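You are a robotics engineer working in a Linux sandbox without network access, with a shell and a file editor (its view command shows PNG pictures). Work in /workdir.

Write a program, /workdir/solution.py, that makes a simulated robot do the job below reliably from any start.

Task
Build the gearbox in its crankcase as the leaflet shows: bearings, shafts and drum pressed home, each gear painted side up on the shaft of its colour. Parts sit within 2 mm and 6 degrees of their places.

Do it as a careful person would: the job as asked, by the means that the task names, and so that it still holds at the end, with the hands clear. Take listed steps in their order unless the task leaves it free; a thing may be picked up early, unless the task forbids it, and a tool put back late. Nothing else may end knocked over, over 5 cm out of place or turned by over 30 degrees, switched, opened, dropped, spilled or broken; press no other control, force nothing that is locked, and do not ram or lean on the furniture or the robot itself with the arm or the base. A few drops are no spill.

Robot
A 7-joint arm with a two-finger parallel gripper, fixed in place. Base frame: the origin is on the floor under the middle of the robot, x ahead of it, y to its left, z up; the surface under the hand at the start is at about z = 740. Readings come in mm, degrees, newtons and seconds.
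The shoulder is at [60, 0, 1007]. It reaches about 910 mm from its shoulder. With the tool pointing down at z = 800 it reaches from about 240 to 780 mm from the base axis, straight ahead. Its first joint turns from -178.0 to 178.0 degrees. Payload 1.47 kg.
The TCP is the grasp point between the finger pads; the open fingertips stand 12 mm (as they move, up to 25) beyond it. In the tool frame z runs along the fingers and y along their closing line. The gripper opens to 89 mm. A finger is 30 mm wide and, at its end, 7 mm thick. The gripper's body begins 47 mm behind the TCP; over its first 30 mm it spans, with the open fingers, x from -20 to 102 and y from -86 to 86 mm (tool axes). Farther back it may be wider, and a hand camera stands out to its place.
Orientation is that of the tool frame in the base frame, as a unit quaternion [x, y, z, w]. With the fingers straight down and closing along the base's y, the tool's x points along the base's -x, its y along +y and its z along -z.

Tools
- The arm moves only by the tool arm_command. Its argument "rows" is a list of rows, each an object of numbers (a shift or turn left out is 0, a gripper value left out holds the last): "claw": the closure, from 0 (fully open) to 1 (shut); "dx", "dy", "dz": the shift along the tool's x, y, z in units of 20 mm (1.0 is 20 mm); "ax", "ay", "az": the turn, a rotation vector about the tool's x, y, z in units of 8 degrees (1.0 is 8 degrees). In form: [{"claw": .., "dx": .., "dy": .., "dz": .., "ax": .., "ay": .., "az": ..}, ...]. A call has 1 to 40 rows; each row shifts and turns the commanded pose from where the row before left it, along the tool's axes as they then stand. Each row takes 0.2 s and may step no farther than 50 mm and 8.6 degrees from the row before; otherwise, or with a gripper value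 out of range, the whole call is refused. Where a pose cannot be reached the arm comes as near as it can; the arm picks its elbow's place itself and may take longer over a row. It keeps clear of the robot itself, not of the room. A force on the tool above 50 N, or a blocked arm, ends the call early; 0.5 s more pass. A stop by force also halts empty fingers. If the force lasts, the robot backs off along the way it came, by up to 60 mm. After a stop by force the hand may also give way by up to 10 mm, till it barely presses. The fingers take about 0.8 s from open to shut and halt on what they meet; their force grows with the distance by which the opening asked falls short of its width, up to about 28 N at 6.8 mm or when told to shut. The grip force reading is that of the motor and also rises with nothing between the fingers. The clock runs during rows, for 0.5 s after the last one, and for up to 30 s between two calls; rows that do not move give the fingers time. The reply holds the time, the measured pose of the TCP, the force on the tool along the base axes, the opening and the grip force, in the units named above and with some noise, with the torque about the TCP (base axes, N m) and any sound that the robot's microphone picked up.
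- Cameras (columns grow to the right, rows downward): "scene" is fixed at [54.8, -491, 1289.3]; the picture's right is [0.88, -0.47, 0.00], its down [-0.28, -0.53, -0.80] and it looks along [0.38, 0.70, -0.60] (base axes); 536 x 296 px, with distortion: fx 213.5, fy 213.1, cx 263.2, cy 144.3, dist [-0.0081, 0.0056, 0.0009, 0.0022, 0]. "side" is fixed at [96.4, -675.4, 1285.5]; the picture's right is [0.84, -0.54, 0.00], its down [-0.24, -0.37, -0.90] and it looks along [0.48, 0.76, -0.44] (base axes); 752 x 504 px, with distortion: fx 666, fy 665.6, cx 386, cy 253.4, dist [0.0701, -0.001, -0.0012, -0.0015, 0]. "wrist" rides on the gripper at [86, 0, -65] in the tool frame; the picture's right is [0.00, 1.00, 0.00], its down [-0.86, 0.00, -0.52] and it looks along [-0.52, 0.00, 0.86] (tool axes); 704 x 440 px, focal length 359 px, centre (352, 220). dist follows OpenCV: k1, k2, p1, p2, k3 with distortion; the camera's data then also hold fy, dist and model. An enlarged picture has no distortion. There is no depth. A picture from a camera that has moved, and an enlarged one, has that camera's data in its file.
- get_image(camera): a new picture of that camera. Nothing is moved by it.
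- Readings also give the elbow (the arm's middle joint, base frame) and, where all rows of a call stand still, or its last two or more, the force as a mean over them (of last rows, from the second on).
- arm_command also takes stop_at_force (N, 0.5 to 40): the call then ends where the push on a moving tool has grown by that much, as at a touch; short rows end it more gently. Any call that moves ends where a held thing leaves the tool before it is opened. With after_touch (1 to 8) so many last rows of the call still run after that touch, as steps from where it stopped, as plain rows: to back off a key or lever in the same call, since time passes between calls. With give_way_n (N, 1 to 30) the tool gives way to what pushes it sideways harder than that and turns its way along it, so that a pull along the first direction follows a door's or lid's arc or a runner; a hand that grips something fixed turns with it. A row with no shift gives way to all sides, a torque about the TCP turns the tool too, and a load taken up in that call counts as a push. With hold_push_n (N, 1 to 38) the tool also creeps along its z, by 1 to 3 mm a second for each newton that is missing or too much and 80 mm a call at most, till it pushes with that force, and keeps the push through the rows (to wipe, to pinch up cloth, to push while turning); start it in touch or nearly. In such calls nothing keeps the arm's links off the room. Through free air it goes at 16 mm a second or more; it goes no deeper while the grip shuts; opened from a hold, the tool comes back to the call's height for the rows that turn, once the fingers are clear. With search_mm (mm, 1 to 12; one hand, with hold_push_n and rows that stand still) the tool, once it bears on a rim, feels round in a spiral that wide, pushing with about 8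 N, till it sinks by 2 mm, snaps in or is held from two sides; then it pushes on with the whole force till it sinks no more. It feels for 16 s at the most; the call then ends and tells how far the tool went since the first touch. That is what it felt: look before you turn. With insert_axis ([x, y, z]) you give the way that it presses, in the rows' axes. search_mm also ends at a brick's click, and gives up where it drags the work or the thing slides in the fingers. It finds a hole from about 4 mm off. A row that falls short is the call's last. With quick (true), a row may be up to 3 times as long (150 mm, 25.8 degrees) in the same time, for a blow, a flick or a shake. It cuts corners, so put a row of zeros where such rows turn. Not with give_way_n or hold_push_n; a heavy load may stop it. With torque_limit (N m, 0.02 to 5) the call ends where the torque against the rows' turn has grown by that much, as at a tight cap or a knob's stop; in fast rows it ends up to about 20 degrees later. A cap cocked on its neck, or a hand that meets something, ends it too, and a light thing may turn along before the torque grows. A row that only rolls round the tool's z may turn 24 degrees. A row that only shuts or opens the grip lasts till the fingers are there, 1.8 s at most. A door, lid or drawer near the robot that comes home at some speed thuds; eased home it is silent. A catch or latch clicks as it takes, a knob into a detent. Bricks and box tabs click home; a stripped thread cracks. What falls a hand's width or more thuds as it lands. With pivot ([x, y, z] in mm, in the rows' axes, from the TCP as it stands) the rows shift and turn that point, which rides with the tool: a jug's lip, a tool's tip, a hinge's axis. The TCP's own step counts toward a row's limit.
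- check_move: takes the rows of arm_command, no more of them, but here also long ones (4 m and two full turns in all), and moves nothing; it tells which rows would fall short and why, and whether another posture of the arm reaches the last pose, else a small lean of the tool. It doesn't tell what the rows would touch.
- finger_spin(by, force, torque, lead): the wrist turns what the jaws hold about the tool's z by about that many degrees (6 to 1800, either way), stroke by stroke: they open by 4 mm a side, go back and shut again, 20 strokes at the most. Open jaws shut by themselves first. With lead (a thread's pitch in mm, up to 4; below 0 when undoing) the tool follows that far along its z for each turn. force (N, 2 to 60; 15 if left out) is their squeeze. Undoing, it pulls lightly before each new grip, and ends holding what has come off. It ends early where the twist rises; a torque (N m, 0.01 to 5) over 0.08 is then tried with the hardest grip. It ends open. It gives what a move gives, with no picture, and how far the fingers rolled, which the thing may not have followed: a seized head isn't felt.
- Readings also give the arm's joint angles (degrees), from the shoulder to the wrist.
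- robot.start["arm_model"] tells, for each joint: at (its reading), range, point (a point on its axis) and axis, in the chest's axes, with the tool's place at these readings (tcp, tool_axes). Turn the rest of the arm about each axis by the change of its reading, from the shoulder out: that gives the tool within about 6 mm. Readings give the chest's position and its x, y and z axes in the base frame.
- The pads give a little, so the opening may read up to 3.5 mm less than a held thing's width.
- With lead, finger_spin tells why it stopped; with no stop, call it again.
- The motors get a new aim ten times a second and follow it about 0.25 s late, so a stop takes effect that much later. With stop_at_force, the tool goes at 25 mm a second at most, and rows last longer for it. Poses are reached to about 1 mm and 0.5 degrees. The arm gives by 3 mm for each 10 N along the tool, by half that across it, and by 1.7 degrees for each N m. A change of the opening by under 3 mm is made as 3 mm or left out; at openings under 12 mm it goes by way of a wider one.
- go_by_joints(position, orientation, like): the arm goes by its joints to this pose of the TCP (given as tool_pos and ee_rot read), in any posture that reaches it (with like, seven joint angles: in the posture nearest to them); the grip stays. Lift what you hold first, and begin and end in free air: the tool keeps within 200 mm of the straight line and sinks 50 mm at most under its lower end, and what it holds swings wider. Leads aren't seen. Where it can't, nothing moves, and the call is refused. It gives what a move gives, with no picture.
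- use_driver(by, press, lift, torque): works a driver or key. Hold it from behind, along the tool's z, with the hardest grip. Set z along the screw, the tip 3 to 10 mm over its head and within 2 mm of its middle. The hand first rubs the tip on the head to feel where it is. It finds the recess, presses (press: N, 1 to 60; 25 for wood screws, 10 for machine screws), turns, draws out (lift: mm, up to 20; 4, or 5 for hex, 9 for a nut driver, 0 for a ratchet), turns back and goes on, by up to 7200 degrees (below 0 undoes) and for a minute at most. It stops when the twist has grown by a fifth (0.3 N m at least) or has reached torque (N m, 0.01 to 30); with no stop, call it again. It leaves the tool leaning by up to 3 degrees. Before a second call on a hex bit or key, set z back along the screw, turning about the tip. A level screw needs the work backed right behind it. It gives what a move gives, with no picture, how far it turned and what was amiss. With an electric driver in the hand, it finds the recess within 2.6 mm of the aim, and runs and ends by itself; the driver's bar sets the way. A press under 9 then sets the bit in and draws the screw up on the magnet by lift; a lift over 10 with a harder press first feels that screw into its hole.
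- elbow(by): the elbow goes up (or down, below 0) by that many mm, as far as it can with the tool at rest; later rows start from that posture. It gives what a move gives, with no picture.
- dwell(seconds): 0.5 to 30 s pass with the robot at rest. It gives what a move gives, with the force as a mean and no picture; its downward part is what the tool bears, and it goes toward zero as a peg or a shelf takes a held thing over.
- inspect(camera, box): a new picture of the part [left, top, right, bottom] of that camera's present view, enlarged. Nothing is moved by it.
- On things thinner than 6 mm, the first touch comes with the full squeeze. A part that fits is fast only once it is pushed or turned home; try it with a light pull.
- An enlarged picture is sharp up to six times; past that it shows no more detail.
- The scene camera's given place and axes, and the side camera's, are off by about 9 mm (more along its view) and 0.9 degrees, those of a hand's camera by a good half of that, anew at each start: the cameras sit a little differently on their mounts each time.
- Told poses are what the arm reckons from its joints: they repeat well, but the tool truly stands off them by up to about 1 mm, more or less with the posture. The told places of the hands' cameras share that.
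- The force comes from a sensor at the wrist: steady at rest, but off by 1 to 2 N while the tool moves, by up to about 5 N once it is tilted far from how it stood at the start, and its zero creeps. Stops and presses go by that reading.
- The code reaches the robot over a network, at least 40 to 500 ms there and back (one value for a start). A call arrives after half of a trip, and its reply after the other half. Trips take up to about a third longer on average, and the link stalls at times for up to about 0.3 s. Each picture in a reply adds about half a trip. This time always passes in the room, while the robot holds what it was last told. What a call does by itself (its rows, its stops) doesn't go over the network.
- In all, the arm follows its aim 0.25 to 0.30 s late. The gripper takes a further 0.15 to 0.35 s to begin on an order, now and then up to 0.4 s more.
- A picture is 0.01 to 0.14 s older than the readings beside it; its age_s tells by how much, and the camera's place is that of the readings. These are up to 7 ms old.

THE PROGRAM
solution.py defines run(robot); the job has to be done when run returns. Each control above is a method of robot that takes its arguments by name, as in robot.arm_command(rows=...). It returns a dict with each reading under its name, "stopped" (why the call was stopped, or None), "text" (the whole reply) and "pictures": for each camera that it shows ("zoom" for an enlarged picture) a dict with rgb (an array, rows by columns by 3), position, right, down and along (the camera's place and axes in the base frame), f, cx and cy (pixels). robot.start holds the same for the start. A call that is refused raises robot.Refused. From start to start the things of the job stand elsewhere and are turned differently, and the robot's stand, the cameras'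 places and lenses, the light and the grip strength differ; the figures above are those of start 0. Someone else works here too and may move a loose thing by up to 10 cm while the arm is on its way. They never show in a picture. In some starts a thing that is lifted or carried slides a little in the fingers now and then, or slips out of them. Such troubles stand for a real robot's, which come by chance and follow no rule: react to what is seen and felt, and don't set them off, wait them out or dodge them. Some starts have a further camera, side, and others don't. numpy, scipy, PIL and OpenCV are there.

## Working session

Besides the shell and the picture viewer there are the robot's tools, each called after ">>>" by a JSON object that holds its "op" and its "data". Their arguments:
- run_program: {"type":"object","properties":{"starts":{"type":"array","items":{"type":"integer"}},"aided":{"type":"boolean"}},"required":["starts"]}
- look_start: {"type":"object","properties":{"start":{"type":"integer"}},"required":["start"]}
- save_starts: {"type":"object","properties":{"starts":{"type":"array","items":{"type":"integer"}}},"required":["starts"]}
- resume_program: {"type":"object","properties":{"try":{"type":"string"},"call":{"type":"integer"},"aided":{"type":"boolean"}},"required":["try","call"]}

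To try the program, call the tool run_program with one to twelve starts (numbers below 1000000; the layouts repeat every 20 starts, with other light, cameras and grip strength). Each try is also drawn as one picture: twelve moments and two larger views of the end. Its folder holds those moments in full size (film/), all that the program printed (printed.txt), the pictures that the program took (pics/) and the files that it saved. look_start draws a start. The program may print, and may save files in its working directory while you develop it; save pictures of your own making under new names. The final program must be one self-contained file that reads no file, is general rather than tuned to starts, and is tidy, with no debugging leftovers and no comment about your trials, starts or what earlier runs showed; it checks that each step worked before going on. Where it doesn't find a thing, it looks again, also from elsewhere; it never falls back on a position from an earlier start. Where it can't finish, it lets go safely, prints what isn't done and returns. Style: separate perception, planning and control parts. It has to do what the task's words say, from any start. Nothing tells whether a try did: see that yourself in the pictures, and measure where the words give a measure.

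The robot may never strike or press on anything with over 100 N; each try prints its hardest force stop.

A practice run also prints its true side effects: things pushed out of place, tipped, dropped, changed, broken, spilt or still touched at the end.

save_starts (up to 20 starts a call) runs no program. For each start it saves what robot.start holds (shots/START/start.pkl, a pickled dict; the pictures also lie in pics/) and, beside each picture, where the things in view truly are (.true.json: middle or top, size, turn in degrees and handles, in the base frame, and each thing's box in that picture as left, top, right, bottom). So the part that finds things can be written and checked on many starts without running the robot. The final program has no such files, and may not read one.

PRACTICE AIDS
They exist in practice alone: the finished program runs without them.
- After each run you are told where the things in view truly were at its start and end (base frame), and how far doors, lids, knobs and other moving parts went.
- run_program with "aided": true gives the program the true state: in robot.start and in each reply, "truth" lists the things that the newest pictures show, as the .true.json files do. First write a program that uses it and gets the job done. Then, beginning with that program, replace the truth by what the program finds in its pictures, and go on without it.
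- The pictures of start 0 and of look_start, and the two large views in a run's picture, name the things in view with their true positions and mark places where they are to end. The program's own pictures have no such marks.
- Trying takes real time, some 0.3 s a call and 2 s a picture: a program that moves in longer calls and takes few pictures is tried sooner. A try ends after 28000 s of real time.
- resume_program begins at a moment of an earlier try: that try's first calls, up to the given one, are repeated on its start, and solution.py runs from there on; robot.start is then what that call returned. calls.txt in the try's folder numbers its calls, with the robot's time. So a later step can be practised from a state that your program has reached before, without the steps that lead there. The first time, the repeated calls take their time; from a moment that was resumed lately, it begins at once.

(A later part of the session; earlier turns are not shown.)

```bash
cd /workdir && ls && wc -l src/*.py && cat sum.sh && ./sum.sh runs/029_* | tail -60
```

```text
__pycache__
base.py
build.sh
cal1.py
dev.py
drop.py
e1.py
e2.py
e3.py
e4.py
e5.py
e6.py
e7.py
edge.py
f.sh
far.py
far2.py
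flip.py
force.py
geo.py
off.py
old
pics
runs
short.sh
shots
slip.py
solution.py
src
start0
sum.sh
t1.py
t10.py
t11.py
t12.py
t13.py
t14.py
t15.py
t16.py
t17.py
t18.py
t19.py
t2.py
t20.py
t3.py
t4.py
t5.py
t6.py
t7.py
t8.py
t9.py
tmp
  120 src/a_model.py
  120 src/b_geom.py
  313 src/c_see.py
  188 src/c_stray.py
  485 src/d_plan.py
  590 src/e_control.py
 1816 total
#!/bin/bash
# one line a step: holds, stops, searches, snaps
for d in "$@"; do echo "== $d"; python3 - $d <<'P'
import re,sys
L=open(sys.argv[1]+'/log.txt').read().split('\n'); cur=None; out=[]; h0=None; fmax=0
import os
V=os.environ.get('V')
for l in L:
    if l.startswith('> carry_out'): cur=[l.split(None,2)[2],False]; out.append(cur); continue
    if cur is None:
        if 'RAISED' in l or 'Error' in l: print(l)
        continue
    m=re.match(r'< grip None H\(\[(.*?)\] p(\S+)',l)
    if m: h0=[float(x) for x in m[1].split(',')]+[float(m[2])]; cur.append('p%s'%m[2])
    m=re.match(r'< check_hold \S+ H\(\[(.*?)\] p(\S+)',l)
    if m and h0:
        h=[float(x) for x in m[1].split(',')]+[float(m[2])]; d=[a-b for a,b in zip(h,h0)]
        cur.append('d(%.1f %.1f %.1f %.0f)'%tuple(d))
        if max(map(abs,d[:3]))>1 or abs(d[3])>1.5: cur[1]=True
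    if 'RAISED' in l:
        e='!'+re.sub(r"Setback\(.|a move ended early: |the |fingers|gear with \d+ teeth|.\)$",'',l[l.index('RAISED')+7:])[:50]
        if cur[-1]!=e: cur.append(e); cur[1]=True
    if 'search=' in l: cur.append('search'+(re.search(r'touch: (.*)',l) or [0,''])[1][:24].replace(' ','')); cur[1]|=bool(V)
    m=re.search(r'F \[\S+,\S+,(\S+?)\].*heard: (.*)',l)
    if m: cur.append('%s@%s'%(m[2][:30],m[1])); cur[1]|=not m[2].startswith('snap')
    if l.startswith('< press False'): cur.append('NOSNAP'); cur[1]=True
    if l.startswith(('> take_stock','> park','> rescue','> drag','> hunt')): cur.append(l.split()[1].upper()); cur[1]=True
    if l.startswith('< see_home None'): cur.append('NOTHOME'); cur[1]=True
    m=re.match(r'< examine S\(.*?(\[.*)\)',l)
    if m: cur.append('X'+re.sub(r'(\d\d+)\.\d',r'\1',m[1]))
    if l.startswith('INJECT'): cur.append('INJ')
    if 'Error' in l: cur.append(l); cur[1]=True
for c in out:
    if c[1] and any(x[0] in '!HPNTR' or 'pop' in x for x in c[2:]) or V: print('  ',c[0],(' '.join(c[2:]) if V else re.sub(r'!held thing left tool | d\([^)]*\)| p-?0\.0','',' '+' '.join(c[2:])).replace('TAKE_STOCK','TS'))[:600])
print('   steps',len(out),'searches',sum('search=' in l for l in L),'resets',sum(' go_ ' in l for l in L),'J',max(abs(int(x)) for x in re.findall(r' J(-?\d+)/',' '.join(L))),'reach',sum('out of reach' in l for l in L))
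P
done
== runs/029_start151
   bearing>yellow  INJ PARK p-147.0 !stood on edge HUNT X[631,253,753] 0.51 ax[-0.14,0.17,0.97] TS X[426,-50,755] 0.65 ax[-0.13,-0.99,0.02] TS X[426,-50,755] 0.66 ax[-0.12,-0.99,0.0] TS X[426,-50,756] 0.67 ax[0.12,0.99,-0.02] !Unfinished('bearing was not found
   steps 2 searches 0 resets 3 J 50 reach 0
== runs/029_start152
   bearing>yellow  INJ PARK p-147.0 !stood on edge HUNT X[774,309,752] 0.53 ax[0.0,0.23,0.97] TS X[633,72,798] 0.54 ax[0.45,0.29,0.85] TS X[422,-76,754] 0.61 ax[-0.21,-0.98,0.0] TS X[422,-75,757] 0.63 ax[0.2,0.98,0.02] !Unfinished('bearing was not found
   steps 2 searches 0 resets 3 J 58 reach 0
```

```bash
cd /workdir && cat src/c_stray.py && cat edge.py t20.py
```

```text
# ---- finding a part that has fallen and lies anyhow

@dataclass(frozen=True)
class Attitude:
    """A way in which a part comes to rest.

    A share of its poses lie on their side, the others have their top up (sign 1) or down (-1).
    The weights, by the upward share of its axis, favour the poses that need nothing to lean on.
    """
    on_side: float
    sign: int
    ups: tuple
    weights: tuple


TOPPLED = Attitude(0.9, 1, (-0.9, -0.5, -0.3, 0.3, 0.5, 0.95, 0.99), (0.7, 0.85, 1, 1, 0.85, 0.85, 1))
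TOP_UP = Attitude(0, 1, (0.25, 0.35, 0.85), (0, 0.7, 1))
TOP_DOWN = Attitude(0, -1, (-0.85, -0.35, -0.25), (1, 0.7, 0))
ON_EDGE = Attitude(1, 1, (-0.45, -0.25, -0.1, 0.1, 0.25, 0.45), (0, 0.85, 1, 1, 0.85, 0))
ATTITUDES = {"shaft": (TOPPLED,), "bearing": (TOP_UP, ON_EDGE), "gear": (TOP_UP, TOP_DOWN, ON_EDGE)}


class EdgeMap:
    """A view's edges, sorted by their direction, and its paint of one colour; all spread to several widths.

    What the screens, each a cloud of points, cover in the picture counts neither for nor against a pose.
    """
    DIRECTIONS = 12
    SPREADS = (4, 2, 1)
    LEAST_SHOWN = 0.65

    def __init__(self, view, colour, screens):
        self.view = view
        picture = cv2.GaussianBlur(view.rgb.astype(np.float32), (0, 0), 0.8)
        down, right = np.gradient(picture, axis=(0, 1))
        layers = []
        for angle in np.arange(self.DIRECTIONS) * math.pi / self.DIRECTIONS:
            cos, sin = math.cos(angle), math.sin(angle)
            across, along = np.abs(down * cos - right * sin).max(2), np.abs(down * sin + right * cos).max(2)
            beside = [cv2.warpAffine(across, np.float32([[1, 0, -way * sin], [0, 1, way * cos]]), across.shape[::-1])
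                      for way in (-1, 1)]
            crest = np.maximum(across - 2 * along - 0.5, 0) * (across >= np.maximum(*beside))
            layers.append(crest / (crest + 1.5))
        paint = cv2.morphologyEx(picture @ np.float32(CHANNELS[colour]), cv2.MORPH_TOPHAT, np.ones((21, 21)))
        layers.append(np.clip(paint / 20 - 0.6, 0, 1))
        maps = [[cv2.GaussianBlur(cv2.dilate(layer, np.ones((2 * spread + 1,) * 2)), (0, 0), 0.2 + 0.5 * spread)
                 for layer in layers] for spread in self.SPREADS]
        shown = np.ones(picture.shape[:2], np.uint8)
        for screen in screens:
            if view.depth(screen.mean(0)) > 60:
                cv2.fillConvexPoly(shown, cv2.convexHull(np.int32(view.project(screen))), 0)
        self.maps = np.pad(np.uint8(255 * np.array(maps)) * shown, ((0, 0), (0, 0), (1, 1), (1, 1)))
        self.shown = np.pad(shown, 1, constant_values=1)

    def support(self, lines, centres, axes, level):
        """How well the picture bears out a part's lines, for many of its poses at once."""
        view, maps = self.view, self.maps[level]
        centres, axes = np.float32((centres - view.position) @ view.axes), np.float32(axes @ view.axes)
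        side = unit(np.cross(axes, -centres))
        frames = np.stack([np.cross(side, axes), side, axes], 2).reshape(-1, 3)
        points, ways = ((frames @ local.T).reshape(len(centres), 3, -1) for local in lines)
        points += centres[:, :, None]
        flat = points[:, :2] / np.maximum(points[:, 2:], 1.0)
        ways = ways[:, :2] - flat * ways[:, 2:]
        layer = np.int32((np.arctan2(ways[:, 1], ways[:, 0]) / math.pi + 1) * self.DIRECTIONS + 0.5) % self.DIRECTIONS
        layer[:, ~lines[1].any(1)] = self.DIRECTIONS
        column, row = (np.int32(np.clip(flat[:, k] * view.f + view.centre[k] + 1, 0, maps.shape[2 - k] - 1)) for k in (0, 1))
        return maps[layer, row, column].mean(1) / 255 / np.maximum(self.shown[row, column].mean(1), self.LEAST_SHOWN)


def lines_of(part, flipped, on_edge):
    """Points on the lines that a part shows, and the lines' directions there; a point of paint has none.

    They are given about the part's centre, with z along its axis and x towards the camera.
    A flat part has z out of the face that is seen: its top, or its underside if flipped.
    """
    def ring(depth, radius, angles, way):
        out = np.array([heading(angle) for angle in angles])
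        ways = {"round": np.cross(UP, out), "out": out, "along": 0 * out + UP, "paint": 0 * out}[way]
        return list(zip((part.height / 2 - depth) * UP + radius * out, ways))

    mark, around, lines = part.mark, np.arange(0, 360, 30), []
    if part.shape == "shaft":
        for upper, lower, radius in part.spans:
            for depth in np.arange(upper + 2, lower - 0.5, 6):
                lines += ring(depth, radius, (-88, 88), "along")
        radii = [0] + [radius for _, _, radius in part.spans] + [0]
        for depth, above, below in zip([0] + [lower for _, lower, _ in part.spans], radii, radii[1:]):
            lines += ring(depth, max(above, below), (-40, 0, 40), "round")
    elif flipped:
        lines += ring(0, mark.inner - 0.5, around, "round") + ring(0, mark.inner + 0.8, around + 15, "round")
    else:
        lines += ring(0, mark.inner, around, "round") + ring(0, mark.outer, around + 15, "round")
        lines += ring(0, (mark.inner + mark.outer) / 2, np.arange(0, 360, 20), "paint")
    if part.shape == "bearing":
        lines += ring(0, part.girth / 2 - 0.3, around, "round")
    if part.shape == "gear" and on_edge:
        lines += ring((0 if flipped else GEAR_HUB) + GEAR_FACE / 2, part.girth / 2, np.arange(-60, 61, 5), "along")
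    elif part.shape == "gear":
        lines += ring(0 if flipped else GEAR_HUB, part.girth / 2, np.arange(0, 360, 17), "out")
    return np.float32(lines).swapaxes(0, 1)


def resting_poses(part, attitude, places, chance):
    """Centres and axes in which a part might have come to rest over these places: on them, or leaning on something."""
    count = len(places)
    leaning = chance.random((count, 1)) < 0.5
    lying = chance.random((count, 1)) < attitude.on_side
    axes = np.where(lying, unit(chance.normal(size=(count, 3)) * [1, 1, 0]), attitude.sign * UP)
    rise = np.where(lying, part.girth / 2 - 1, part.height / 2) + leaning * chance.exponential(12, (count, 1))
    return places + rise * UP, unit(axes + leaning * chance.normal(0, 0.25, (count, 3)))


def climb(part, centres, axes, score, chance):
    """Scores chance poses on widely spread edges; the best of each neighbourhood then climb on ever sharper ones."""
    order = np.argsort(-score(centres, axes, 0))
    cells = np.floor(np.c_[centres[order, :2] / 9, 1.2 * axes[order, :2]])
    best = order[np.sort(np.unique(cells, axis=0, return_index=True)[1])]
    centres, axes, tries = centres[best], axes[best], 40
    for level, keep, stride in [(0, 900, 3.0)] * 4 + [(1, 400, 1.6)] * 5 + [(2, 100, 1.0)] * 6 + [(2, 40, 0.5)] * 8:
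        centres, axes = (np.repeat(poses[:keep, None], tries, 1) for poses in (centres, axes))
        shift, slide, tilt = chance.normal(size=(3, *centres.shape)) * stride * np.linspace(0, 1.3, tries)[:, None]
        centres = centres + shift + slide[..., :1] * axes * part.height / 30
        axes = unit(axes + tilt * 2 / max(part.height, 0.8 * part.girth))
        axes[:, 1::8] *= -1
        scores = score(centres.reshape(-1, 3), axes.reshape(-1, 3), level).reshape(-1, tries)
        order = np.argsort(-scores.max(1))
        centres, axes, scores = (values[order, scores.argmax(1)[order]] for values in (centres, axes, scores))
    return zip(centres, axes, scores)


def seen_beat(view, part, centre, axis, on_edge):
    """The beat of a gear's teeth round the face that the camera sees; on its edge, along the near third of its rim."""
    rays, eye = spokes(6 * part.teeth, axis), view.position - centre
    depth = GEAR_HUB if axis @ eye > 0 else part.height
    if on_edge:
        count, depth = part.teeth // 3, GEAR_HUB + GEAR_FACE / 2
        rays = np.roll(rays, 3 * count - np.argmax(rays @ eye), 0)[:6 * count]
    return tooth_beat(view, part, centre + (part.height / 2 - depth) * axis[None], rays)[0]


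def find_in_attitude(edges, part, attitude, places, possible, votes):
    """Sightings of a part in one attitude over the places, each scored by so many of the best views."""
    chance, on_edge = np.random.default_rng(0), attitude is ON_EDGE
    faces = lines_of(part, False, on_edge), lines_of(part, part.shape == "gear", on_edge)
    laid_flat = -on_edge * (part.girth - part.height) / 2 * UP

    def support(edge, centres, axes, level):
        behind = (part.shape != "shaft") & (np.sum(axes * (edge.view.position - centres), 1) < 0)
        shares = np.zeros(len(centres))
        for lines, sign, chosen in zip(faces, (1, -1), (np.flatnonzero(~behind), np.flatnonzero(behind))):
            for first in range(0, len(chosen), 4000):
                batch = chosen[first:first + 4000]
                shares[batch] = edge.support(lines, centres[batch], sign * axes[batch], level)
        return shares

    def score(centres, axes, level):
        shares = np.sort([support(edge, centres, axes, level) for edge in edges], 0)[-votes:].mean(0)
        return shares * np.interp(axes[:, 2], attitude.ups, attitude.weights) * possible(part, centres + laid_flat)

    for centre, axis, share in climb(part, *resting_poses(part, attitude, places, chance), score, chance):
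        if part.shape == "gear":
            beats = sorted(seen_beat(edge.view, part, centre, axis, on_edge) for edge in edges)
            share = (share + min(2 * np.mean(beats[-votes:]), 1.0)) / 2
        yield Sighting(part, centre + part.height / 2 * axis, float(share), axis)


def find_stray(views, part, places, possible, screens, afar=False):
    """The pose of a part that lies anyhow over one of the places, as the best of the views bear it out.

    possible(part, centres) tells where the part can be at all, and screens(every) what may hide it. From afar, or on its
    edge, it shows well in only two views; as a known part could then pass for it, every one of them is screened off.
    """
    found = []
    for attitude in ATTITUDES[part.shape]:
        faint = afar or attitude is ON_EDGE
        edges = [EdgeMap(view, part.mark.colour, screens(every=faint)) for view in views]
        found += find_in_attitude(edges, part, attitude, places, possible, 2 if faint else 3)
    return max(found, key=lambda seen: seen.score)


def settled(finds):
    """Whether a search may end: one find is sure, or two fair ones agree."""
    fair = [seen for seen in finds if seen.score > SURE[seen.part.shape] - DOUBT / 2]
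    return (any(seen.score > SURE[seen.part.shape] for seen in finds)
            or any(np.linalg.norm(first.top - second.top) < 4 for first, second in itertools.combinations(fair, 2)))




# ---- dev: stand flat parts on their edge, then let the program find them
_low=[0]; _laid=set(); _n=[None]
_take=Builder.take; _rg=plan_regrasp
def plan_regrasp(*a):
    if _n[0] is not None:
        _n[0]+=1
        if _n[0]==2: _n[0]=None; raise Setback('stood on edge')
    sw,g=_rg(*a)
    if _low[0]:
        _low[0]=0; g=replace(g,pose=g.pose.shifted(-5*at_height(g.pose.axes[:,0],0)+3.0*UP*0)); g.hold=Hold.taking(a[1],g.pose,g.hold.width)
    return sw,g
def _t(s,seen,grasp):
    _take(s,seen,grasp); k=len(s.bench.fitted)
    if k in (1,4,8,10) and k not in _laid:
        _laid.add(k); h=s.hold; log('INJECT'); _n[0]=0
        s.hold=replace(h,top=h.top-h.part.height*h.axis,pitch=h.pitch-180); _low[0]=1
        try: s.park()
        finally:
            _n[0]=None; s.arm.move(s.arm.aim.raised(50))
            if k in (1,8): s.bench.last_seen[h.part]=np.array([700,200,750.])
Builder.take=_t
exec(open('t19.py').read().split('if __name__')[0])
def one(g):
    cv2.setNumThreads(1)
    b=Bench(Frame(np.array([602.3,37.3,784]),0)); b.loose=[Sighting(STEPS[9].part,np.array([649,228,751.]))]
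    s=find_stray(views(d,g),STEPS[8].part,b.places(STEPS[8],at_height(g[1],740),g[2]),b.has_room,b.screens); return s.centre.round(),round(s.score,2),s.axis.round(1)
with Pool(2) as p: print(*p.map(one,G[:4]))
```

```bash
cd /workdir && cat src/e_control.py
```

```text
# ======================================================================================
# Control
# ======================================================================================

REST = Pose([480, 0, CRUISE], 90)
REST_JOINTS = [0, -11, 0, 120, 0, 71, 90]
PRESS_LIMIT = 46.0
STIFFNESS = 1.25    # of the arm pushing down at the case, in N for each mm
GOES = 24           # at one step, before the job is given up


class Setback(Exception):
    """A try went wrong in a way that another try may mend."""


class Unfinished(Exception):
    """The job cannot go on."""


class Arm:
    """Moves the hand to poses of the base frame, and keeps the last readings."""

    def __init__(self, robot):
        self.robot, self.claw = robot, 0.0
        self.snapped = self.popped = False      # whether a press fit was heard to take, or to let go
        self.strained = False                   # whether a move has fallen short since the arm was last straightened
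        self._read(robot.start, 180.0)
        self.aim = self.pose

    def _read(self, reply, near_yaw):
        self.pose = Pose.from_axes(reply["tool_pos"], Rotation.from_quat(reply["ee_rot"]).as_matrix(), near_yaw)
        self.force, self.opening = np.array(reply["ft_force"], float), reply["grip_width"]
        self.stopped, heard = reply.get("stopped"), reply.get("text", "").partition("heard:")[2]
        self.swivel = reply["joint angles"][0] - azimuth(self.pose.pos)
        self.snapped |= "snap" in heard
        self.popped |= "pop" in heard

    def _send(self, path, **options):
        rows = []
        for start, end in zip([self.aim] + path, path):
            shift = start.to_tool(end.pos) / 20.0
            spin = Rotation.from_matrix(start.axes.T @ end.axes).as_rotvec(degrees=True) / 8.0
            rows.append(dict(zip(("claw", "dx", "dy", "dz", "ax", "ay", "az"), map(float, (self.claw, *shift, *spin)))))
        self._read(self.robot.arm_command(rows=rows, **options), path[-1].yaw)
        self.aim = self.pose if self.stopped else path[-1]

    def straighten(self):
        """Goes by its joints to the pose of rest, with the elbow straight over the hand."""
        quaternion = Rotation.from_matrix(REST.axes).as_quat().tolist()
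        self._read(self.robot.go_by_joints(position=REST.pos.tolist(), orientation=quaternion, like=REST_JOINTS), REST.yaw)
        self.aim, self.strained = REST, False

    def _follow(self, poses, step, rest):
        path = []
        for start, end in zip((self.aim,) + poses, poses):
            if np.linalg.norm(end.pos - start.pos) + np.abs(end.angles - start.angles).sum() > 0.01:
                path += start.steps_to(end, step, 8.0) + [end]
        path += [poses[-1]] * (rest if path else max(rest, 1))
        for first in range(0, len(path), 40):
            self._send(path[first:first + 40])
            if self.stopped:
                raise Setback(f"a move ended early ({self.stopped.partition(';')[0]})")
            self._check_within(25, 15)

    def move(self, *poses, step=30.0, rest=3):
        """Goes through free air, with a pause at each corner so that none is cut, and mends what it is off by."""
        self._follow(poses, step, rest)
        if self._is_off(1.3, 0.8):
            self.rest()
            self.aim = self.pose
            self._follow(poses[-1:], step, max(rest, 2))
            self._check_within(4, 3)
        self.aim = self.aim.towards(self.pose, 0.2)

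    def _is_off(self, length, angle):
        return np.linalg.norm(self.pose.pos - self.aim.pos) > length or np.abs(self.pose.angles - self.aim.angles).max() > angle

    def _check_within(self, length, angle):
        if self._is_off(length, angle):
            self.strained = True
            raise Setback("a move fell short")

    def feel(self, shift, force, step=1.5):
        """Creeps along a shift; tells whether it was stopped on the way."""
        start = self.aim
        path = start.steps_to(start.shifted(shift), max(step, np.linalg.norm(shift) / 39), 8.0)
        self._send(path, stop_at_force=force)
        if self.stopped:
            self.aim = start.shifted(shift * ((self.pose.pos - start.pos) @ shift) / (shift @ shift))
        return bool(self.stopped)

    def rest(self, rows=3):
        self._send([self.aim] * rows)

    def search(self, radius, force):
        """Feels round for a hole with what the hand holds."""
        start, zero = self.aim, self.force
        self._send([start] * 3, hold_push_n=force, search_mm=radius, insert_axis=(start.axes.T @ -UP).tolist())
        self.aim = start.at(self.pose.pos + max(self.force[2] - zero[2], 0.0) / STIFFNESS * self._into_work())
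        self._ease_off()

    def bear_down(self, force):
        """Pushes on what the hand touches by about so much more."""
        self._send([self.aim.shifted(force / STIFFNESS * self._into_work())] * 3)

    def _into_work(self):
        """The arm yields outwards under an upward load, so a straight push also draws in."""
        return -UP - 0.43 * heading(azimuth(self.aim.pos))

    def _ease_off(self):
        self._send([self.aim.towards(self.aim.at(self.pose.pos), share) for share in (0.5, 1, 1, 1)])

    def set_opening(self, opening):
        """Sets the opening for the next move."""
        self.claw = float(np.clip(1 - opening / FULL_OPENING, 0, 1))

    def open_to(self, opening):
        self.set_opening(opening)
        self.rest(4)

    def press(self):
        """Pushes down, following the side force, until a snap or the force limit."""
        zero = self.force
        for _ in range(16):
            push = self.force - zero
            if self.snapped or push[2] > PRESS_LIMIT - 1.5:
                break
            depth = float(np.clip((PRESS_LIMIT - push[2]) / 2.2, 1.0, 4.0))
            end = self.aim.shifted(depth * self._into_work() + 0.3 * at_height(push, 0))
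            self._send([self.aim.towards(end, share) for share in (1 / 3, 2 / 3, 1, 1)])
            if self.stopped:
                break
        self._ease_off()


class Builder:
    """Carries out the leaflet's steps, and checks each before the next."""
    SURVEY = (-2, -20, -38, 16, 34, 52)
    CALIBRATION = ((180, (-30, 0, 125)), (270, (50, 0, 115)), (270, (-70, -20, 190)),
                   (90, (-80, 10, 130)), (90, (60, 10, 200)), (90, (30, 10, 105)))

    def __init__(self, robot):
        self.arm = Arm(robot)
        self.camera = HandCamera(robot, self.arm)
        self.setbacks = Setback, robot.Refused
        self.bench, self.hold = None, None
        self.tried, self.dragged = [], []       # in this step: the grasps of a fallen part, and where it was dragged from
        self.trust = 0                          # how often the held part may yet be offered up before it is taken afresh

    # ---- getting about

    def go(self, goal, opening=None):
        """Goes to a pose clear of everything, setting the opening on the way; an awkward posture is put right first."""
        arm = self.arm
        if goal is not REST and (arm.strained or abs(arm.swivel) > (120 if self.hold else 40)):
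            try:
                self.go(REST)
            finally:
                if np.linalg.norm(arm.pose.pos - REST.pos) < 120:
                    arm.straighten()
        openings = [arm.opening] if opening is None else np.linspace(arm.opening, opening, 3)
        boxes = np.concatenate([hand_boxes(width, self.hold) for width in openings])
        path = (plan_carry if self.hold else plan_path)(self.bench, arm.aim, goal, boxes)
        if opening is not None:
            if path[0].pos[2] > arm.aim.pos[2] + 1:
                arm.move(path[0], rest=0)
            arm.set_opening(opening)
        arm.move(*path)

    @staticmethod
    def lookout(angle, radius=540.0):
        return Pose(at_height(SHOULDER + radius * heading(angle), CRUISE), angle + 90, -15)

    def look_round(self, radius=540.0):
        """Wide pictures of the whole table."""
        self.arm.set_opening(FULL_OPENING)
        views = []
        for angle in sorted(self.SURVEY, key=lambda angle: angle * (1 if azimuth(self.arm.pose.pos) < 7 else -1)):
            self.arm.move(self.lookout(angle, radius), step=40, rest=2)
            views.append(self.camera.wide())
        return views

    # ---- finding the case, the rack and the parts

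    def survey(self):
        self.arm.straighten()
        views = []
        for radius in (540, 470, 600):
            views += self.look_round(radius)
            case = find_case(views, TABLE_HEIGHT + CASE_FLOOR)
            if case:
                break
        else:
            raise Unfinished("the crankcase was not found")
        self.bench = bench = Bench(case)
        self.measure_case()
        views = [view.remounted(self.camera.mount) for view in views]
        for radius in (500, 580, None):
            bench.rack = find_rack(views, bench.table)
            if bench.rack or radius is None:
                break
            self.go(self.lookout(0))
            views += self.look_round(radius)
        if bench.rack is None:
            raise Unfinished("the rack of shafts was not found")
        bench.leaflet = find_leaflet(views, bench.table)
        bench.loose = [Sighting(part, bench.slot(part)) for part in RACK_SLOTS]
        self.take_stock(views)

    def take_stock(self, views):
        """Notes afresh which gears and bearings lie on the table."""
        bench = self.bench
        bench.loose = [seen for seen in bench.loose if not bench.on_table(seen)]
        bench.note(reversed(distinct([seen for view in views for seen in find_flat_parts(view, view.middle(bench.table), 330)])))

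    def see_dots(self, reach):
        case = self.bench.case
        view = self.camera.zoom(case.point(0, -2), 58 + reach)
        fits = {colour: measure_mark(view, Mark(colour, 0, DOT_RADIUS), case.point(0, y), reach) for colour, y in CASE_DOTS.items()}
        return view, {colour: fit.centre for colour, fit in fits.items() if fit}

    def place_case(self, dots):
        row = dots["blue"] - dots["red"]
        yaw = math.degrees(math.atan2(-row[0], row[1]))
        self.bench.case = Frame(np.mean([dots[colour] - y * heading(yaw + 90) for colour, y in CASE_DOTS.items()], 0), yaw)

    def calibrate(self, sightings, floor):
        """Fits the camera's mount and the case's place to sightings of the dots; tells whether they agree."""
        guesses = {colour: self.bench.case.point(0, y) for colour, y in CASE_DOTS.items()}
        mount, dots, misfit = self.camera.fit_mount(sightings, guesses, floor)
        if misfit < 1.0:
            self.camera.mount = mount
            self.place_case(dots)
        return misfit < 1.0

    def measure_case(self):
        """Calibrates the camera on the case's three dots, and finds the height of its floor by a light touch."""
        arm, bench = self.arm, self.bench
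        for enough, more in ((16, 0), (14, 20), (11, 45)):
            sightings = []
            arm.move(self.lookout(azimuth(bench.case.origin)), step=40, rest=0)
            for yaw, offset in self.CALIBRATION:
                arm.move(Pose(bench.case.point(*offset), bench.case.yaw + yaw).raised(more), rest=4)
                view, dots = self.see_dots(38)
                sightings += [(view, colour, view.project(dot)) for colour, dot in dots.items()]
            if len(sightings) > 7 and self.calibrate(sightings, bench.case.origin[2]) and len(sightings) >= enough:
                break
        else:
            raise Unfinished("the camera could not be calibrated")

        between_seats = bench.case.point(*np.mean([SEATS["yellow"], SEATS["blue"]], 0), SEAT_RIM)
        touch = Pose.putting([0, 0, tip_reach(9)], between_seats, bench.case.yaw + 90)
        arm.set_opening(9)
        arm.move(touch.raised(60), touch.raised(12))
        if not arm.feel(-22 * UP, 3, step=0.7):
            raise Unfinished("the crankcase is not at the height at which it was seen")
        arm.rest()
        self.calibrate(sightings, arm.pose.pos[2] - tip_reach(9) - SEAT_RIM)

        arm.move(touch.raised(30), rest=0)
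        arm.set_opening(FULL_OPENING)
        arm.move(Pose(bench.case.point(33, 3, 95), bench.case.yaw + 90), rest=5)
        dots = self.see_dots(4)[1]
        if len(dots) == len(CASE_DOTS):
            self.place_case(dots)

    def locate(self, step):
        """The part to use for a step; any of its kind that is missing is searched for first."""
        if self.bench.misses(step.part):
            self.hunt(step)
        seen = self.bench.choose(step)
        if seen is None:
            raise Unfinished(f"the {step.part.name} was not found")
        return seen

    def hunt(self, step):
        """Searches round where a part was last seen, and then over the whole table."""
        bench, part, found = self.bench, step.part, []
        if part in bench.last_seen:
            if part.shape == "gear" and apart(bench.last_seen[part], bench.home(step)) < 25 and self.see_home(step) is not None:
                return bench.loose.append(Sighting(part, bench.home(step)))
            found.append(self.examine(step, bench.last_seen[part], 130))
        for radius in (540, 470, 600):
            if settled(found):
                break
            self.go(self.lookout(azimuth(self.arm.pose.pos), radius))
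            views = self.look_round(radius)
            self.take_stock(views)
            if not bench.misses(part):
                return None
            places = bench.places(step, at_height(SHOULDER + [radius, 0, 0], 0), 520)
            guess = find_stray(views, part, places, bench.has_room, bench.screens, afar=True)
            found.append(self.examine(step, guess.centre, 60))
        best = max(found, key=lambda seen: seen.score)
        return bench.note_stray(best) if best.score > SURE[part.shape] - DOUBT else None

    def examine(self, step, centre, reach):
        """The likeliest pose of a step's part near a point, from pictures taken all round it."""
        bench, views = self.bench, []
        centre = at_height(centre, bench.table)
        for pose in plan_views(bench, centre + 25 * UP, self.camera.mount[0], 230):
            self.go(pose, FULL_OPENING)
            views.append(self.camera.wide())
        if not views:
            return Sighting(step.part, centre, 0.0)
        others = distinct([seen for view in views for seen in find_flat_parts(view, centre, 130)])
        bench.note([seen for seen in others if seen.part != step.part and seen.score > 0.8])
        return find_stray(views, step.part, bench.places(step, centre, reach), bench.has_room, bench.screens)

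    def look_closely(self, seen):
        """Measures a part from just above it, and notes what lies round it. Gives the fit of its mark, or None."""
        bench, part = self.bench, seen.part
        if part.shape == "shaft":
            return measure_shaft(self.camera.zoom(seen.top, part.girth / 2 + 8), part, seen.top, 6)
        around = find_flat_parts(self.camera.wide(), at_height(seen.top, bench.table), 150)
        bench.note([other for other in around if apart(other.top, seen.top) > 15])
        view = self.camera.zoom(seen.top, part.girth / 2 + 10)
        here = find_flat_parts(view, at_height(seen.top, bench.table), 10)
        if here and here[0].part == part:
            return measure_mark(view, part.mark, here[0].top, 3)
        bench.forget(seen)
        bench.note([other for other in around + here if apart(other.top, seen.top) <= 15 and other.score > 0.8][-1:])
        return None

    # ---- taking a part and setting it down

    def pick_up(self, step, seen):
        """Takes a part, if it can be done, in a way that lets the hand fit it."""
        def usable(hold):
            return plan_placing(bench, step, hold) is not None

        bench, eye, grasp = self.bench, self.camera.mount[0], None
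        if bench.on_table(seen) or seen.upright and seen.part.shape == "shaft":
            grasp = plan_grasp(bench, seen, eye, usable) or plan_grasp(bench, seen, eye)
        return self.take(seen, grasp) if grasp else self.rescue(seen)

    def take(self, seen, grasp):
        """Takes an upright part, lined up by a close look at it."""
        bench = self.bench
        self.go(grasp.pose.raised(HOVER), max(grasp.opening, 45))
        fit = self.look_closely(seen)
        if fit is None:
            bench.forget(seen)
            raise Setback(f"the {seen.part.name} is no longer where it was seen")
        pose, seen.top = grasp.pose.shifted(fit.centre - seen.top), fit.centre
        if clearance(pose, hand_boxes(grasp.opening), bench.obstacles(without=seen)) < min(grasp.room - 1.5, 3.0):
            raise Setback(f"there is less room round the {seen.part.name} than it seemed")
        self.grip(seen, replace(grasp, pose=pose, hold=replace(grasp.hold, mark=fit.mark)), seen.part.neck + 8, 2)
        self.trust = 2

    def rescue(self, seen):
        """Takes a part that has fallen; where the fingers have no room, it is drawn into the open instead."""
        skews = (0, 15, -15, 30, -30) if seen.lying else (0,)
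        grasp = next(filter(None, (plan_rescue(self.bench, seen, self.tried, skew) for skew in skews)), None)
        if grasp is None:
            return self.drag(seen)
        self.tried.append(grasp.pose)
        self.go(grasp.pose.raised(HOVER), grasp.opening)
        return self.grip(seen, grasp, 28, 6)

    def drag(self, seen):
        """Draws a part along under the fingertips; one that has not yielded is drawn another way."""
        arm, failures = self.arm, sum(apart(seen.centre, place) < 8 for place in self.dragged)
        touch, shift = next(itertools.islice(plan_drags(self.bench, seen), failures, None), (None, None))
        if touch is None:
            raise Unfinished(f"there is no room to take the {seen.part.name}")
        self.dragged.append(seen.centre)
        self.go(touch.raised(20), 0)
        self.bench.forget(seen)
        if arm.feel(-28 * UP, 4, step=1.0):
            arm.bear_down(5)
            arm.feel(shift, 12, step=3)
        arm.move(arm.aim.raised(34))

    def grip(self, seen, grasp, height, slack):
        """Comes down from that height over a grasp to within slack of it, shuts the fingers and lifts."""
        arm, pose, name = self.arm, grasp.pose, seen.part.name
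        self.bench.forget(seen)
        arm.set_opening(grasp.opening)
        arm.move(pose.raised(height))
        if arm.feel(pose.pos - arm.aim.pos, 6, step=4) and arm.pose.pos[2] > pose.pos[2] + slack:
            raise Setback(f"the fingers did not get down round the {name}")
        arm.open_to(0)
        hold = replace(grasp.hold, top=arm.pose.to_tool(pose.to_base(grasp.hold.top)) * [1, 0, 1])
        if abs(arm.opening - hold.width + 0.7) > 2.2 or arm.feel(LIFT * UP, 15, step=4):
            arm.open_to(max(grasp.opening, arm.opening + 4))
            raise Setback(f"the {name} did not come up in the fingers")
        self.hold, self.trust = hold, 0
        self.check_grip()

    def holds(self):
        return self.hold is not None and abs(self.arm.opening - self.hold.width) < 4

    def check_grip(self):
        if not self.holds():
            raise Setback(f"the {self.hold.part.name} left the fingers")

    def check_hold(self):
        """Looks at the part in the fingers, and takes any slide into account."""
        self.check_grip()
        hold = self.hold
        view = self.camera.zoom(self.arm.pose.to_base(hold.top), hold.mark.outer + 9)
        top, axis = view.hand.to_base(hold.top), view.hand.axes @ hold.axis
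        fit = measure_mark(view, hold.mark, top, 9, axis, by_size=True)
        if fit is None:
            raise Setback(f"the {hold.part.name} cannot be made out in the fingers")
        centre = fit.centre
        if abs((centre - top) @ axis) < 1.0:
            centre = view.on_plane(view.project(centre), top, axis)
        self.hold = replace(hold, top=view.hand.to_tool(centre))

    def park(self):
        """Stands the held part on a free spot of the table, by quarter turns where the hand cannot do it at once."""
        arm, bench = self.arm, self.bench
        spot, yaw = plan_parking(bench, self.hold, arm.aim)
        for turns_left in (3, 2, 1, 0):
            hold = self.hold
            pose, seen = plan_setting(bench, hold, spot, yaw)
            self.go(pose.raised(hold.part.neck + 4))
            arm.feel(-(hold.part.neck + 5) * UP, 3, step=1.0)
            self.check_grip()
            if not hold.quarters or not turns_left:
                break
            self.let_go(6, rise=False)
            swing, grasp = plan_regrasp(bench, seen, hold, arm.aim)
            arm.move(*swing, rest=0)
            self.grip(seen, grasp, 4, 4)
        self.let_go()
        bench.note_stray(seen)

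    def let_go(self, spare=SPARE_OPENING, rise=True):
        """Opens the fingers, and lifts them clear of the part."""
        arm, hold, self.hold = self.arm, self.hold, None
        seen = hold.sighting(arm.pose)
        self.bench.last_seen[hold.part] = seen.centre
        arm.open_to(hold.width + spare)
        if rise:
            arm.move(arm.aim.raised(max(seen.top[2] + 15 - lowest(arm.aim, hand_boxes(arm.opening)), 15)))

    # ---- fitting a part

    def hover_over(self, step, yaw, height):
        """Brings the held part to that height over its home, lined up by a fresh look at it."""
        top = self.bench.home(step) + height * UP
        self.go(self.hold.pose(top, yaw).raised(4))
        self.check_hold()
        self.arm.move(self.hold.pose(top, yaw))

    def short_of_home(self, step):
        self.check_grip()
        return self.arm.pose.to_base(self.hold.top)[2] - self.bench.home(step)[2]

    def fit_bearing(self, step, yaw):
        self.hover_over(step, yaw, SEAT_RIM + 5)
        self.arm.feel(-(SEAT_RIM + 5) * UP, 6, step=1.0)
        if self.short_of_home(step) > SEAT_RIM - 1.5:
            self.arm.search(4, 10)
        self.let_go()

    def fit_shaft(self, step, yaw):
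        self.hover_over(step, yaw, BEARING.height + 6)
        self.arm.feel(-(BEARING.height + 8) * UP, 6, step=1.0)
        if self.short_of_home(step) > 5:
            self.arm.search(6, 10)
        if self.short_of_home(step) > 5:
            raise Setback(f"the {step.part.name} did not go into its seat")
        self.arm.press()
        self.let_go()

    def fit_gear(self, step, yaw):
        arm = self.arm
        shaft = self.bench.shaft_top(step.seat)[2] - (self.bench.home(step)[2] - step.part.height)
        self.hover_over(step, yaw, shaft + 5)
        release = plan_release(self.bench, step, self.hold, yaw)[0]
        for _ in range(4):
            if not arm.feel((release.pos[2] - arm.aim.pos[2]) * UP, 8, step=3) or arm.pose.pos[2] < release.pos[2] + 2:
                break
            self.check_grip()
            arm.search(3, 8)
        if self.short_of_home(step) > shaft - 6:
            raise Setback(f"the {step.part.name} did not go onto its shaft")
        self.let_go(7)

    def press_on_top(self, step):
        """Presses a part that stands in its seat with the nearly shut fingertips; tells whether it snapped home."""
        arm, opening = self.arm, 8 if step.part.shape == "bearing" else 0
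        touch = Pose.putting([0, 0, tip_reach(opening)], self.bench.home(step), self.bench.case.yaw + 90)
        self.go(touch.raised(14), opening)
        if not arm.feel(-19 * UP, 4, step=1.0) or arm.pose.pos[2] > touch.pos[2] + SEAT_RIM - 1.5:
            raise Setback(f"the {step.part.name} is not felt in its seat")
        arm.press()
        arm.move(touch.raised(25))
        return arm.snapped

    def see_home(self, step):
        """Where a fitted part's top is seen, or None if it is not at its home."""
        home = self.bench.home(step)
        if step.part.shape == "gear":
            self.go(plan_look(self.bench, home, self.camera.mount[0], self.arm.aim.yaw) or self.arm.aim)
        view = self.camera.zoom(home, step.part.girth / 2 + 8)
        fit = fit_mark(view, step.part.mark, home) if step.part.shape == "gear" else measure_shaft(view, step.part, home, 3)
        return fit.centre if fit and fit.share > 0.25 and apart(fit.centre, home) < 1.6 else None

    def finish(self, step, seen_in_seat=False):
        """Presses a part home unless it has snapped, and counts it as fitted once that is heard and seen."""
        bench, seen = self.bench, Sighting(step.part, self.bench.home(step))
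        bench.loose.append(seen)
        try:
            fast = step.part.shape == "gear" or self.arm.snapped or self.press_on_top(step) or self.press_on_top(step)
            top = self.see_home(step)
        finally:
            bench.forget(seen)
        if not seen_in_seat and (top is None or not fast):
            raise Setback(f"the {step.part.name} is not seen to be home")
        bench.fitted[step] = seen if top is None else replace(seen, top=top)

    def press_again(self):
        """Presses everything home once more, after a press fit was heard to let go."""
        for step in {step.seat: step for step in self.bench.fitted if step.part.shape != "gear"}.values():
            self.arm.snapped = False
            self.press_on_top(step)
        self.arm.popped = False

    # ---- the job

    def advance(self, step):
        """Does the next thing that a step needs, from wherever its part is now."""
        self.arm.snapped = False
        if step in self.bench.fitted:
            return self.press_again()
        if self.hold is None:
            seen = self.locate(step)
            if self.bench.in_seat(step, seen):
                self.bench.forget(seen)
                return self.finish(step, seen_in_seat=True)
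            return self.pick_up(step, seen)
        yaw = plan_placing(self.bench, step, self.hold) if self.trust else None
        if yaw is None:
            return self.park()
        self.trust -= 1
        {"bearing": self.fit_bearing, "shaft": self.fit_shaft, "gear": self.fit_gear}[step.part.shape](step, yaw)
        return self.finish(step)

    def recover(self):
        """Gets the hand clear after a setback; fingers that have lost their part may have shut on something else."""
        self.arm.aim = self.arm.pose
        self.arm.rest(4)
        if self.hold and not self.holds():
            self.let_go(7, rise=False)
        if self.arm.pose.pos[2] < CRUISE - LIFT:
            self.arm.feel(LIFT * UP, 25, step=4)

    def carry_out(self, step):
        self.tried, self.dragged = [], []
        for _ in range(GOES):
            try:
                self.advance(step)
            except self.setbacks as setback:
                print(f"Trying again: {setback}.")
                self.recover()
            if step in self.bench.fitted and not self.arm.popped:
                return
        raise Unfinished(f"the {step.part.name} could not be fitted")

    def withdraw(self):
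        """Sets down what the hand still holds, and takes the hand clear of the work."""
        for _ in range(3):
            try:
                if self.hold:
                    self.park()
                return self.go(REST, FULL_OPENING)
            except self.setbacks:
                self.recover()
        return print("The hand could not be taken clear.")

    def build(self):
        try:
            self.survey()
            for step in STEPS:
                self.carry_out(step)
            print("The gearbox is built.")
        except Exception as reason:     # whatever ends the job, the hand still has to let go and get clear
            left = [step.part.name for step in STEPS if not self.bench or step not in self.bench.fitted]
            print(f"Stopped: {reason}. Not fitted: {', '.join(left)}.")
        if self.bench:
            self.withdraw()


def run(robot):
    Builder(robot).build()
```

```bash
cd /workdir && cat src/a_model.py && cat t19.py && sed -n 1,40p t15.py
```

```text
"""Builds the gearbox in its crankcase, in the order of the leaflet.

The file has five parts: the model of the gearbox, geometry, perception (what the
wrist camera shows), planning (grasps and paths that stay clear) and control.
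Lengths are in mm, angles in degrees and forces in newtons, in the base frame
unless said otherwise.
"""
import itertools
import math
from dataclasses import dataclass, field, replace

import cv2
import numpy as np
from scipy.optimize import least_squares
from scipy.spatial import KDTree
from scipy.spatial.transform import Rotation


# ======================================================================================
# Model: the parts, the crankcase and the leaflet's steps
# ======================================================================================

@dataclass(frozen=True)
class Mark:
    """A painted ring, or a disc where inner is 0."""
    colour: str
    inner: float
    outer: float


@dataclass(frozen=True)
class Part:
    """A round part that has its mark on top."""
    name: str
    shape: str          # "bearing", "gear" or "shaft"
    mark: Mark
    sections: tuple     # (length, diameter) of each, from the top down
    neck: float         # how far below its top the fingertips go
    teeth: int = 0

    @property
    def height(self):
        return sum(length for length, _ in self.sections)

    @property
    def girth(self):
        return max(diameter for _, diameter in self.sections)

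    @property
    def width(self):
        """Where the fingers take it while it stands upright."""
        return self.sections[0][1] if self.shape == "shaft" else self.girth

    @property
    def spans(self):
        """Each section's upper and lower end, as depths below the top, and its radius."""
        ends = np.cumsum([length for length, _ in self.sections])
        return [(end - length, end, diameter / 2) for end, (length, diameter) in zip(ends, self.sections)]


@dataclass(frozen=True)
class Step:
    """A part, its seat, and the height of its underside over the case's floor."""
    part: Part
    seat: str
    rise: float


GEAR_MODULE = 1.5
GEAR_HUB = 3.0
GEAR_FACE = 9.0
RINGS = {"yellow": Mark("yellow", 9.22, 11.65), "blue": Mark("blue", 7.7, 10.22), "red": Mark("red", 6.72, 9.22)}


def gear(colour, teeth):
    sections = (GEAR_HUB, 2 * RINGS[colour].outer), (GEAR_FACE, GEAR_MODULE * teeth)
    return Part(f"{colour} gear with {teeth} teeth", "gear", RINGS[colour], sections, 10.0, teeth)


BEARING = Part("bearing", "bearing", Mark("red", 9.01, 12.87), ((10, 32),), 6.0)
MAINSHAFT = Part("mainshaft", "shaft", Mark("blue", 0, 4.68), ((34, 12), (44.3, 14), (9, 19), (10, 12)), 28.0)
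COUNTERSHAFT = Part("countershaft", "shaft", Mark("yellow", 0, 5.35), ((22, 13), (51.5, 17), (2, 20), (10, 12)), 20.0)
SPINDLE = Part("kick-start spindle", "shaft", Mark("red", 0, 4.8), ((55.7, 12), (2, 20), (10, 12)), 25.0)
DRUM = Part("shift drum", "shaft", Mark("grey", 0, 6.0), ((15, 14), (50.5, 34), (10, 12)), 13.0)

STEPS = [
    Step(BEARING, "blue", 0.0), Step(BEARING, "yellow", 0.0),
    Step(MAINSHAFT, "blue", 0.3), Step(COUNTERSHAFT, "yellow", 0.3),
    Step(gear("yellow", 37), "yellow", 12.0), Step(gear("yellow", 32), "yellow", 24.0),
    Step(gear("yellow", 28), "yellow", 36.0), Step(gear("yellow", 24), "yellow", 48.0),
    Step(gear("blue", 18), "blue", 24.0), Step(gear("blue", 22), "blue", 36.0), Step(gear("blue", 26), "blue", 48.0),
    Step(SPINDLE, "red", 0.3), Step(gear("red", 20), "red", 12.0),
    Step(DRUM, "drum", 0.3),
]
FLAT_PARTS = list(dict.fromkeys(step.part for step in STEPS if step.part.shape != "shaft"))

TABLE_HEIGHT = 740.0

# The case, in a frame on its floor at the yellow dot, with y along the row of dots.
CASE_FLOOR = 45.0
CASE_WALL = 12.0
CASE_OUTLINE = [(-31, -46), (-31, 86), (1, 123), (74, 123), (99, 95), (99, -38), (70, -88), (-3, -86)]
CASE_INSIDE = [(-24, -42), (-24, 82), (5, 116), (70, 116), (92, 91), (92, -33), (65, -81), (1, -79)]
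CASE_DOTS = {"red": -42.7, "yellow": 0.0, "blue": 37.4}
DOT_RADIUS = 4.85
SEATS = {"red": (32.7, -42.5), "yellow": (32.7, 0.2), "blue": (32.7, 37.6), "drum": (40.7, 84.0)}
SEAT_RIM = 6.5
BOSSES = {"red": (22, 9.5), "yellow": (37, SEAT_RIM), "blue": (37, SEAT_RIM), "drum": (22, 9.5)}    # diameter, height

# The rack, in a frame on the table under the countershaft, with y along the row of shafts.
RACK_FOOT = 4.5
RACK_HEIGHT = 14.5
RACK_OUTLINE = [(-24, -132), (-24, 78), (24, 78), (24, -132)]
RACK_SLOTS = {MAINSHAFT: 50.0, COUNTERSHAFT: 0.0, SPINDLE: -50.0, DRUM: -105.0}

LEAFLET_WIDTH = 420.0
LEAFLET_HEIGHT = 265.0
LEAFLET_LEAN = 0.5


exec(open('t15.py').read().split('def one')[0])
d='runs/028_start152'; G=[g for g in groups(d) if 'blue18' in g[4] and g[0]=='ex']
def views(d,g): return [load([f for f in glob.glob(d+'/v*_*.pkl') if int(re.search(r'v(\d+)_',f)[1])==n][0]) for n in g[3]]
if __name__=='__main__':
  ims=[]
  for g in G[0],G[1],G[3]:
    for v in views(d,g):
        p=v.project(np.array([655,225,755.])).astype(int); ims.append(v.rgb[p[1]-40:p[1]+40,p[0]-50:p[0]+50])
  tile(ims,6,'a',1.5)
exec(open('off.py').read())
from multiprocessing import Pool
import re
def groups(d):
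    L=open(d+'/log.txt').read().split('\n'); out=[]; cur=None
    for l in L:
        if l.startswith('> hunt'): hunt=l
        m=re.match(r'> examine .*?\[(.*?)\] (\d+)',l)
        if m: cur=['ex',np.array(eval(m[1])),int(m[2]),[],hunt]; out.append(cur)
        m=re.match(r'\s+view (\d+) (\w+)',l)
        if m and m[2]=='examine': cur[3].append(int(m[1]))
        if m and m[2]=='hunt':
            if not cur or cur[0]!='wide' or len(cur[3])==6: cur=['wide',np.array([600,0,0.]),520,[],hunt]; out.append(cur)
            cur[3].append(int(m[1]))
    return out
def one(a):
    cv2.setNumThreads(1); d,step,true,g=a
    vs=[load([f for f in glob.glob(d+'/v*_*.pkl') if int(re.search(r'v(\d+)_',f)[1])==n][0]) for n in g[3]]
    b=Bench(Frame(np.array([602.3,37.3,785]),0)); b.rack=Frame(np.array([740,-190,740.]),0)
    b.fitted={s:None for s in ()}
    for s in STEPS[:STEPS.index(step)]: b.fitted[s]=Sighting(s.part,b.home(s))
    b.loose=[Sighting(p,b.slot(p)) for p in RACK_SLOTS if all(s.part!=p for s in b.fitted)]
    if step==STEPS[7]: b.loose+=[Sighting(STEPS[k].part,np.array([*c,752.])) for k,c in ((8,(560,-116)),(9,(601,349)),(10,(666,-104)),(12,(533,-202)))]
    else: b.loose+=[Sighting(STEPS[k].part,np.array([*c,752.])) for k,c in ((4,(682,309)),(5,(513,129)),(6,(740,204)),(7,(659,389)),(8,(787,-91)),(9,(520,298)),(10,(672,-108)),(12,(558,-269)))]
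    t0=time.time(); s=find_stray(vs,step.part,b.places(step,at_height(g[1],740),g[2]),b.has_room,b.screens(g[0]!='ex'),votes=3 if g[0]=='ex' else 2)
    return g[0],g[1].round()[:2],g[2],(s.centre-true).round(),round(s.score,2),s.axis.round(2),round(time.time()-t0)
J=[]
for d,step,true,key in (('runs/027_start145',STEPS[1],[612,14,801],'>yellow'),('runs/027_start147',STEPS[7],[465,146,758],'yellow24')):
    G=[g for g in groups(d) if key in g[4] and ('bearing' in g[4])==(step is STEPS[1])]
    ex=[g for g in G if g[0]=='ex' and apart(g[1],true)<g[2]]; 
    J+=[(d,step,np.array(true),g) for g in ex[:1]+[g for g in G if g[0]=='wide'][:3]]
d='runs/027_start147'; true=np.array([465,146,758]); ns=[]
for f in sorted(glob.glob(d+'/v*_examine.pkl'),key=os.path.getmtime)[::-1]:
    v=load(f); p=v.project(true)
    if 70<p[0]<630 and 60<p[1]<380: ns.append(int(re.search(r'v(\d+)_',f)[1]))
    if len(ns)==4: break
0 and J.append((d,STEPS[7],true,['ex',true+9.,60,ns]))
with Pool(2) as p:
    for o in p.map(one,J,1): print(*o)
```

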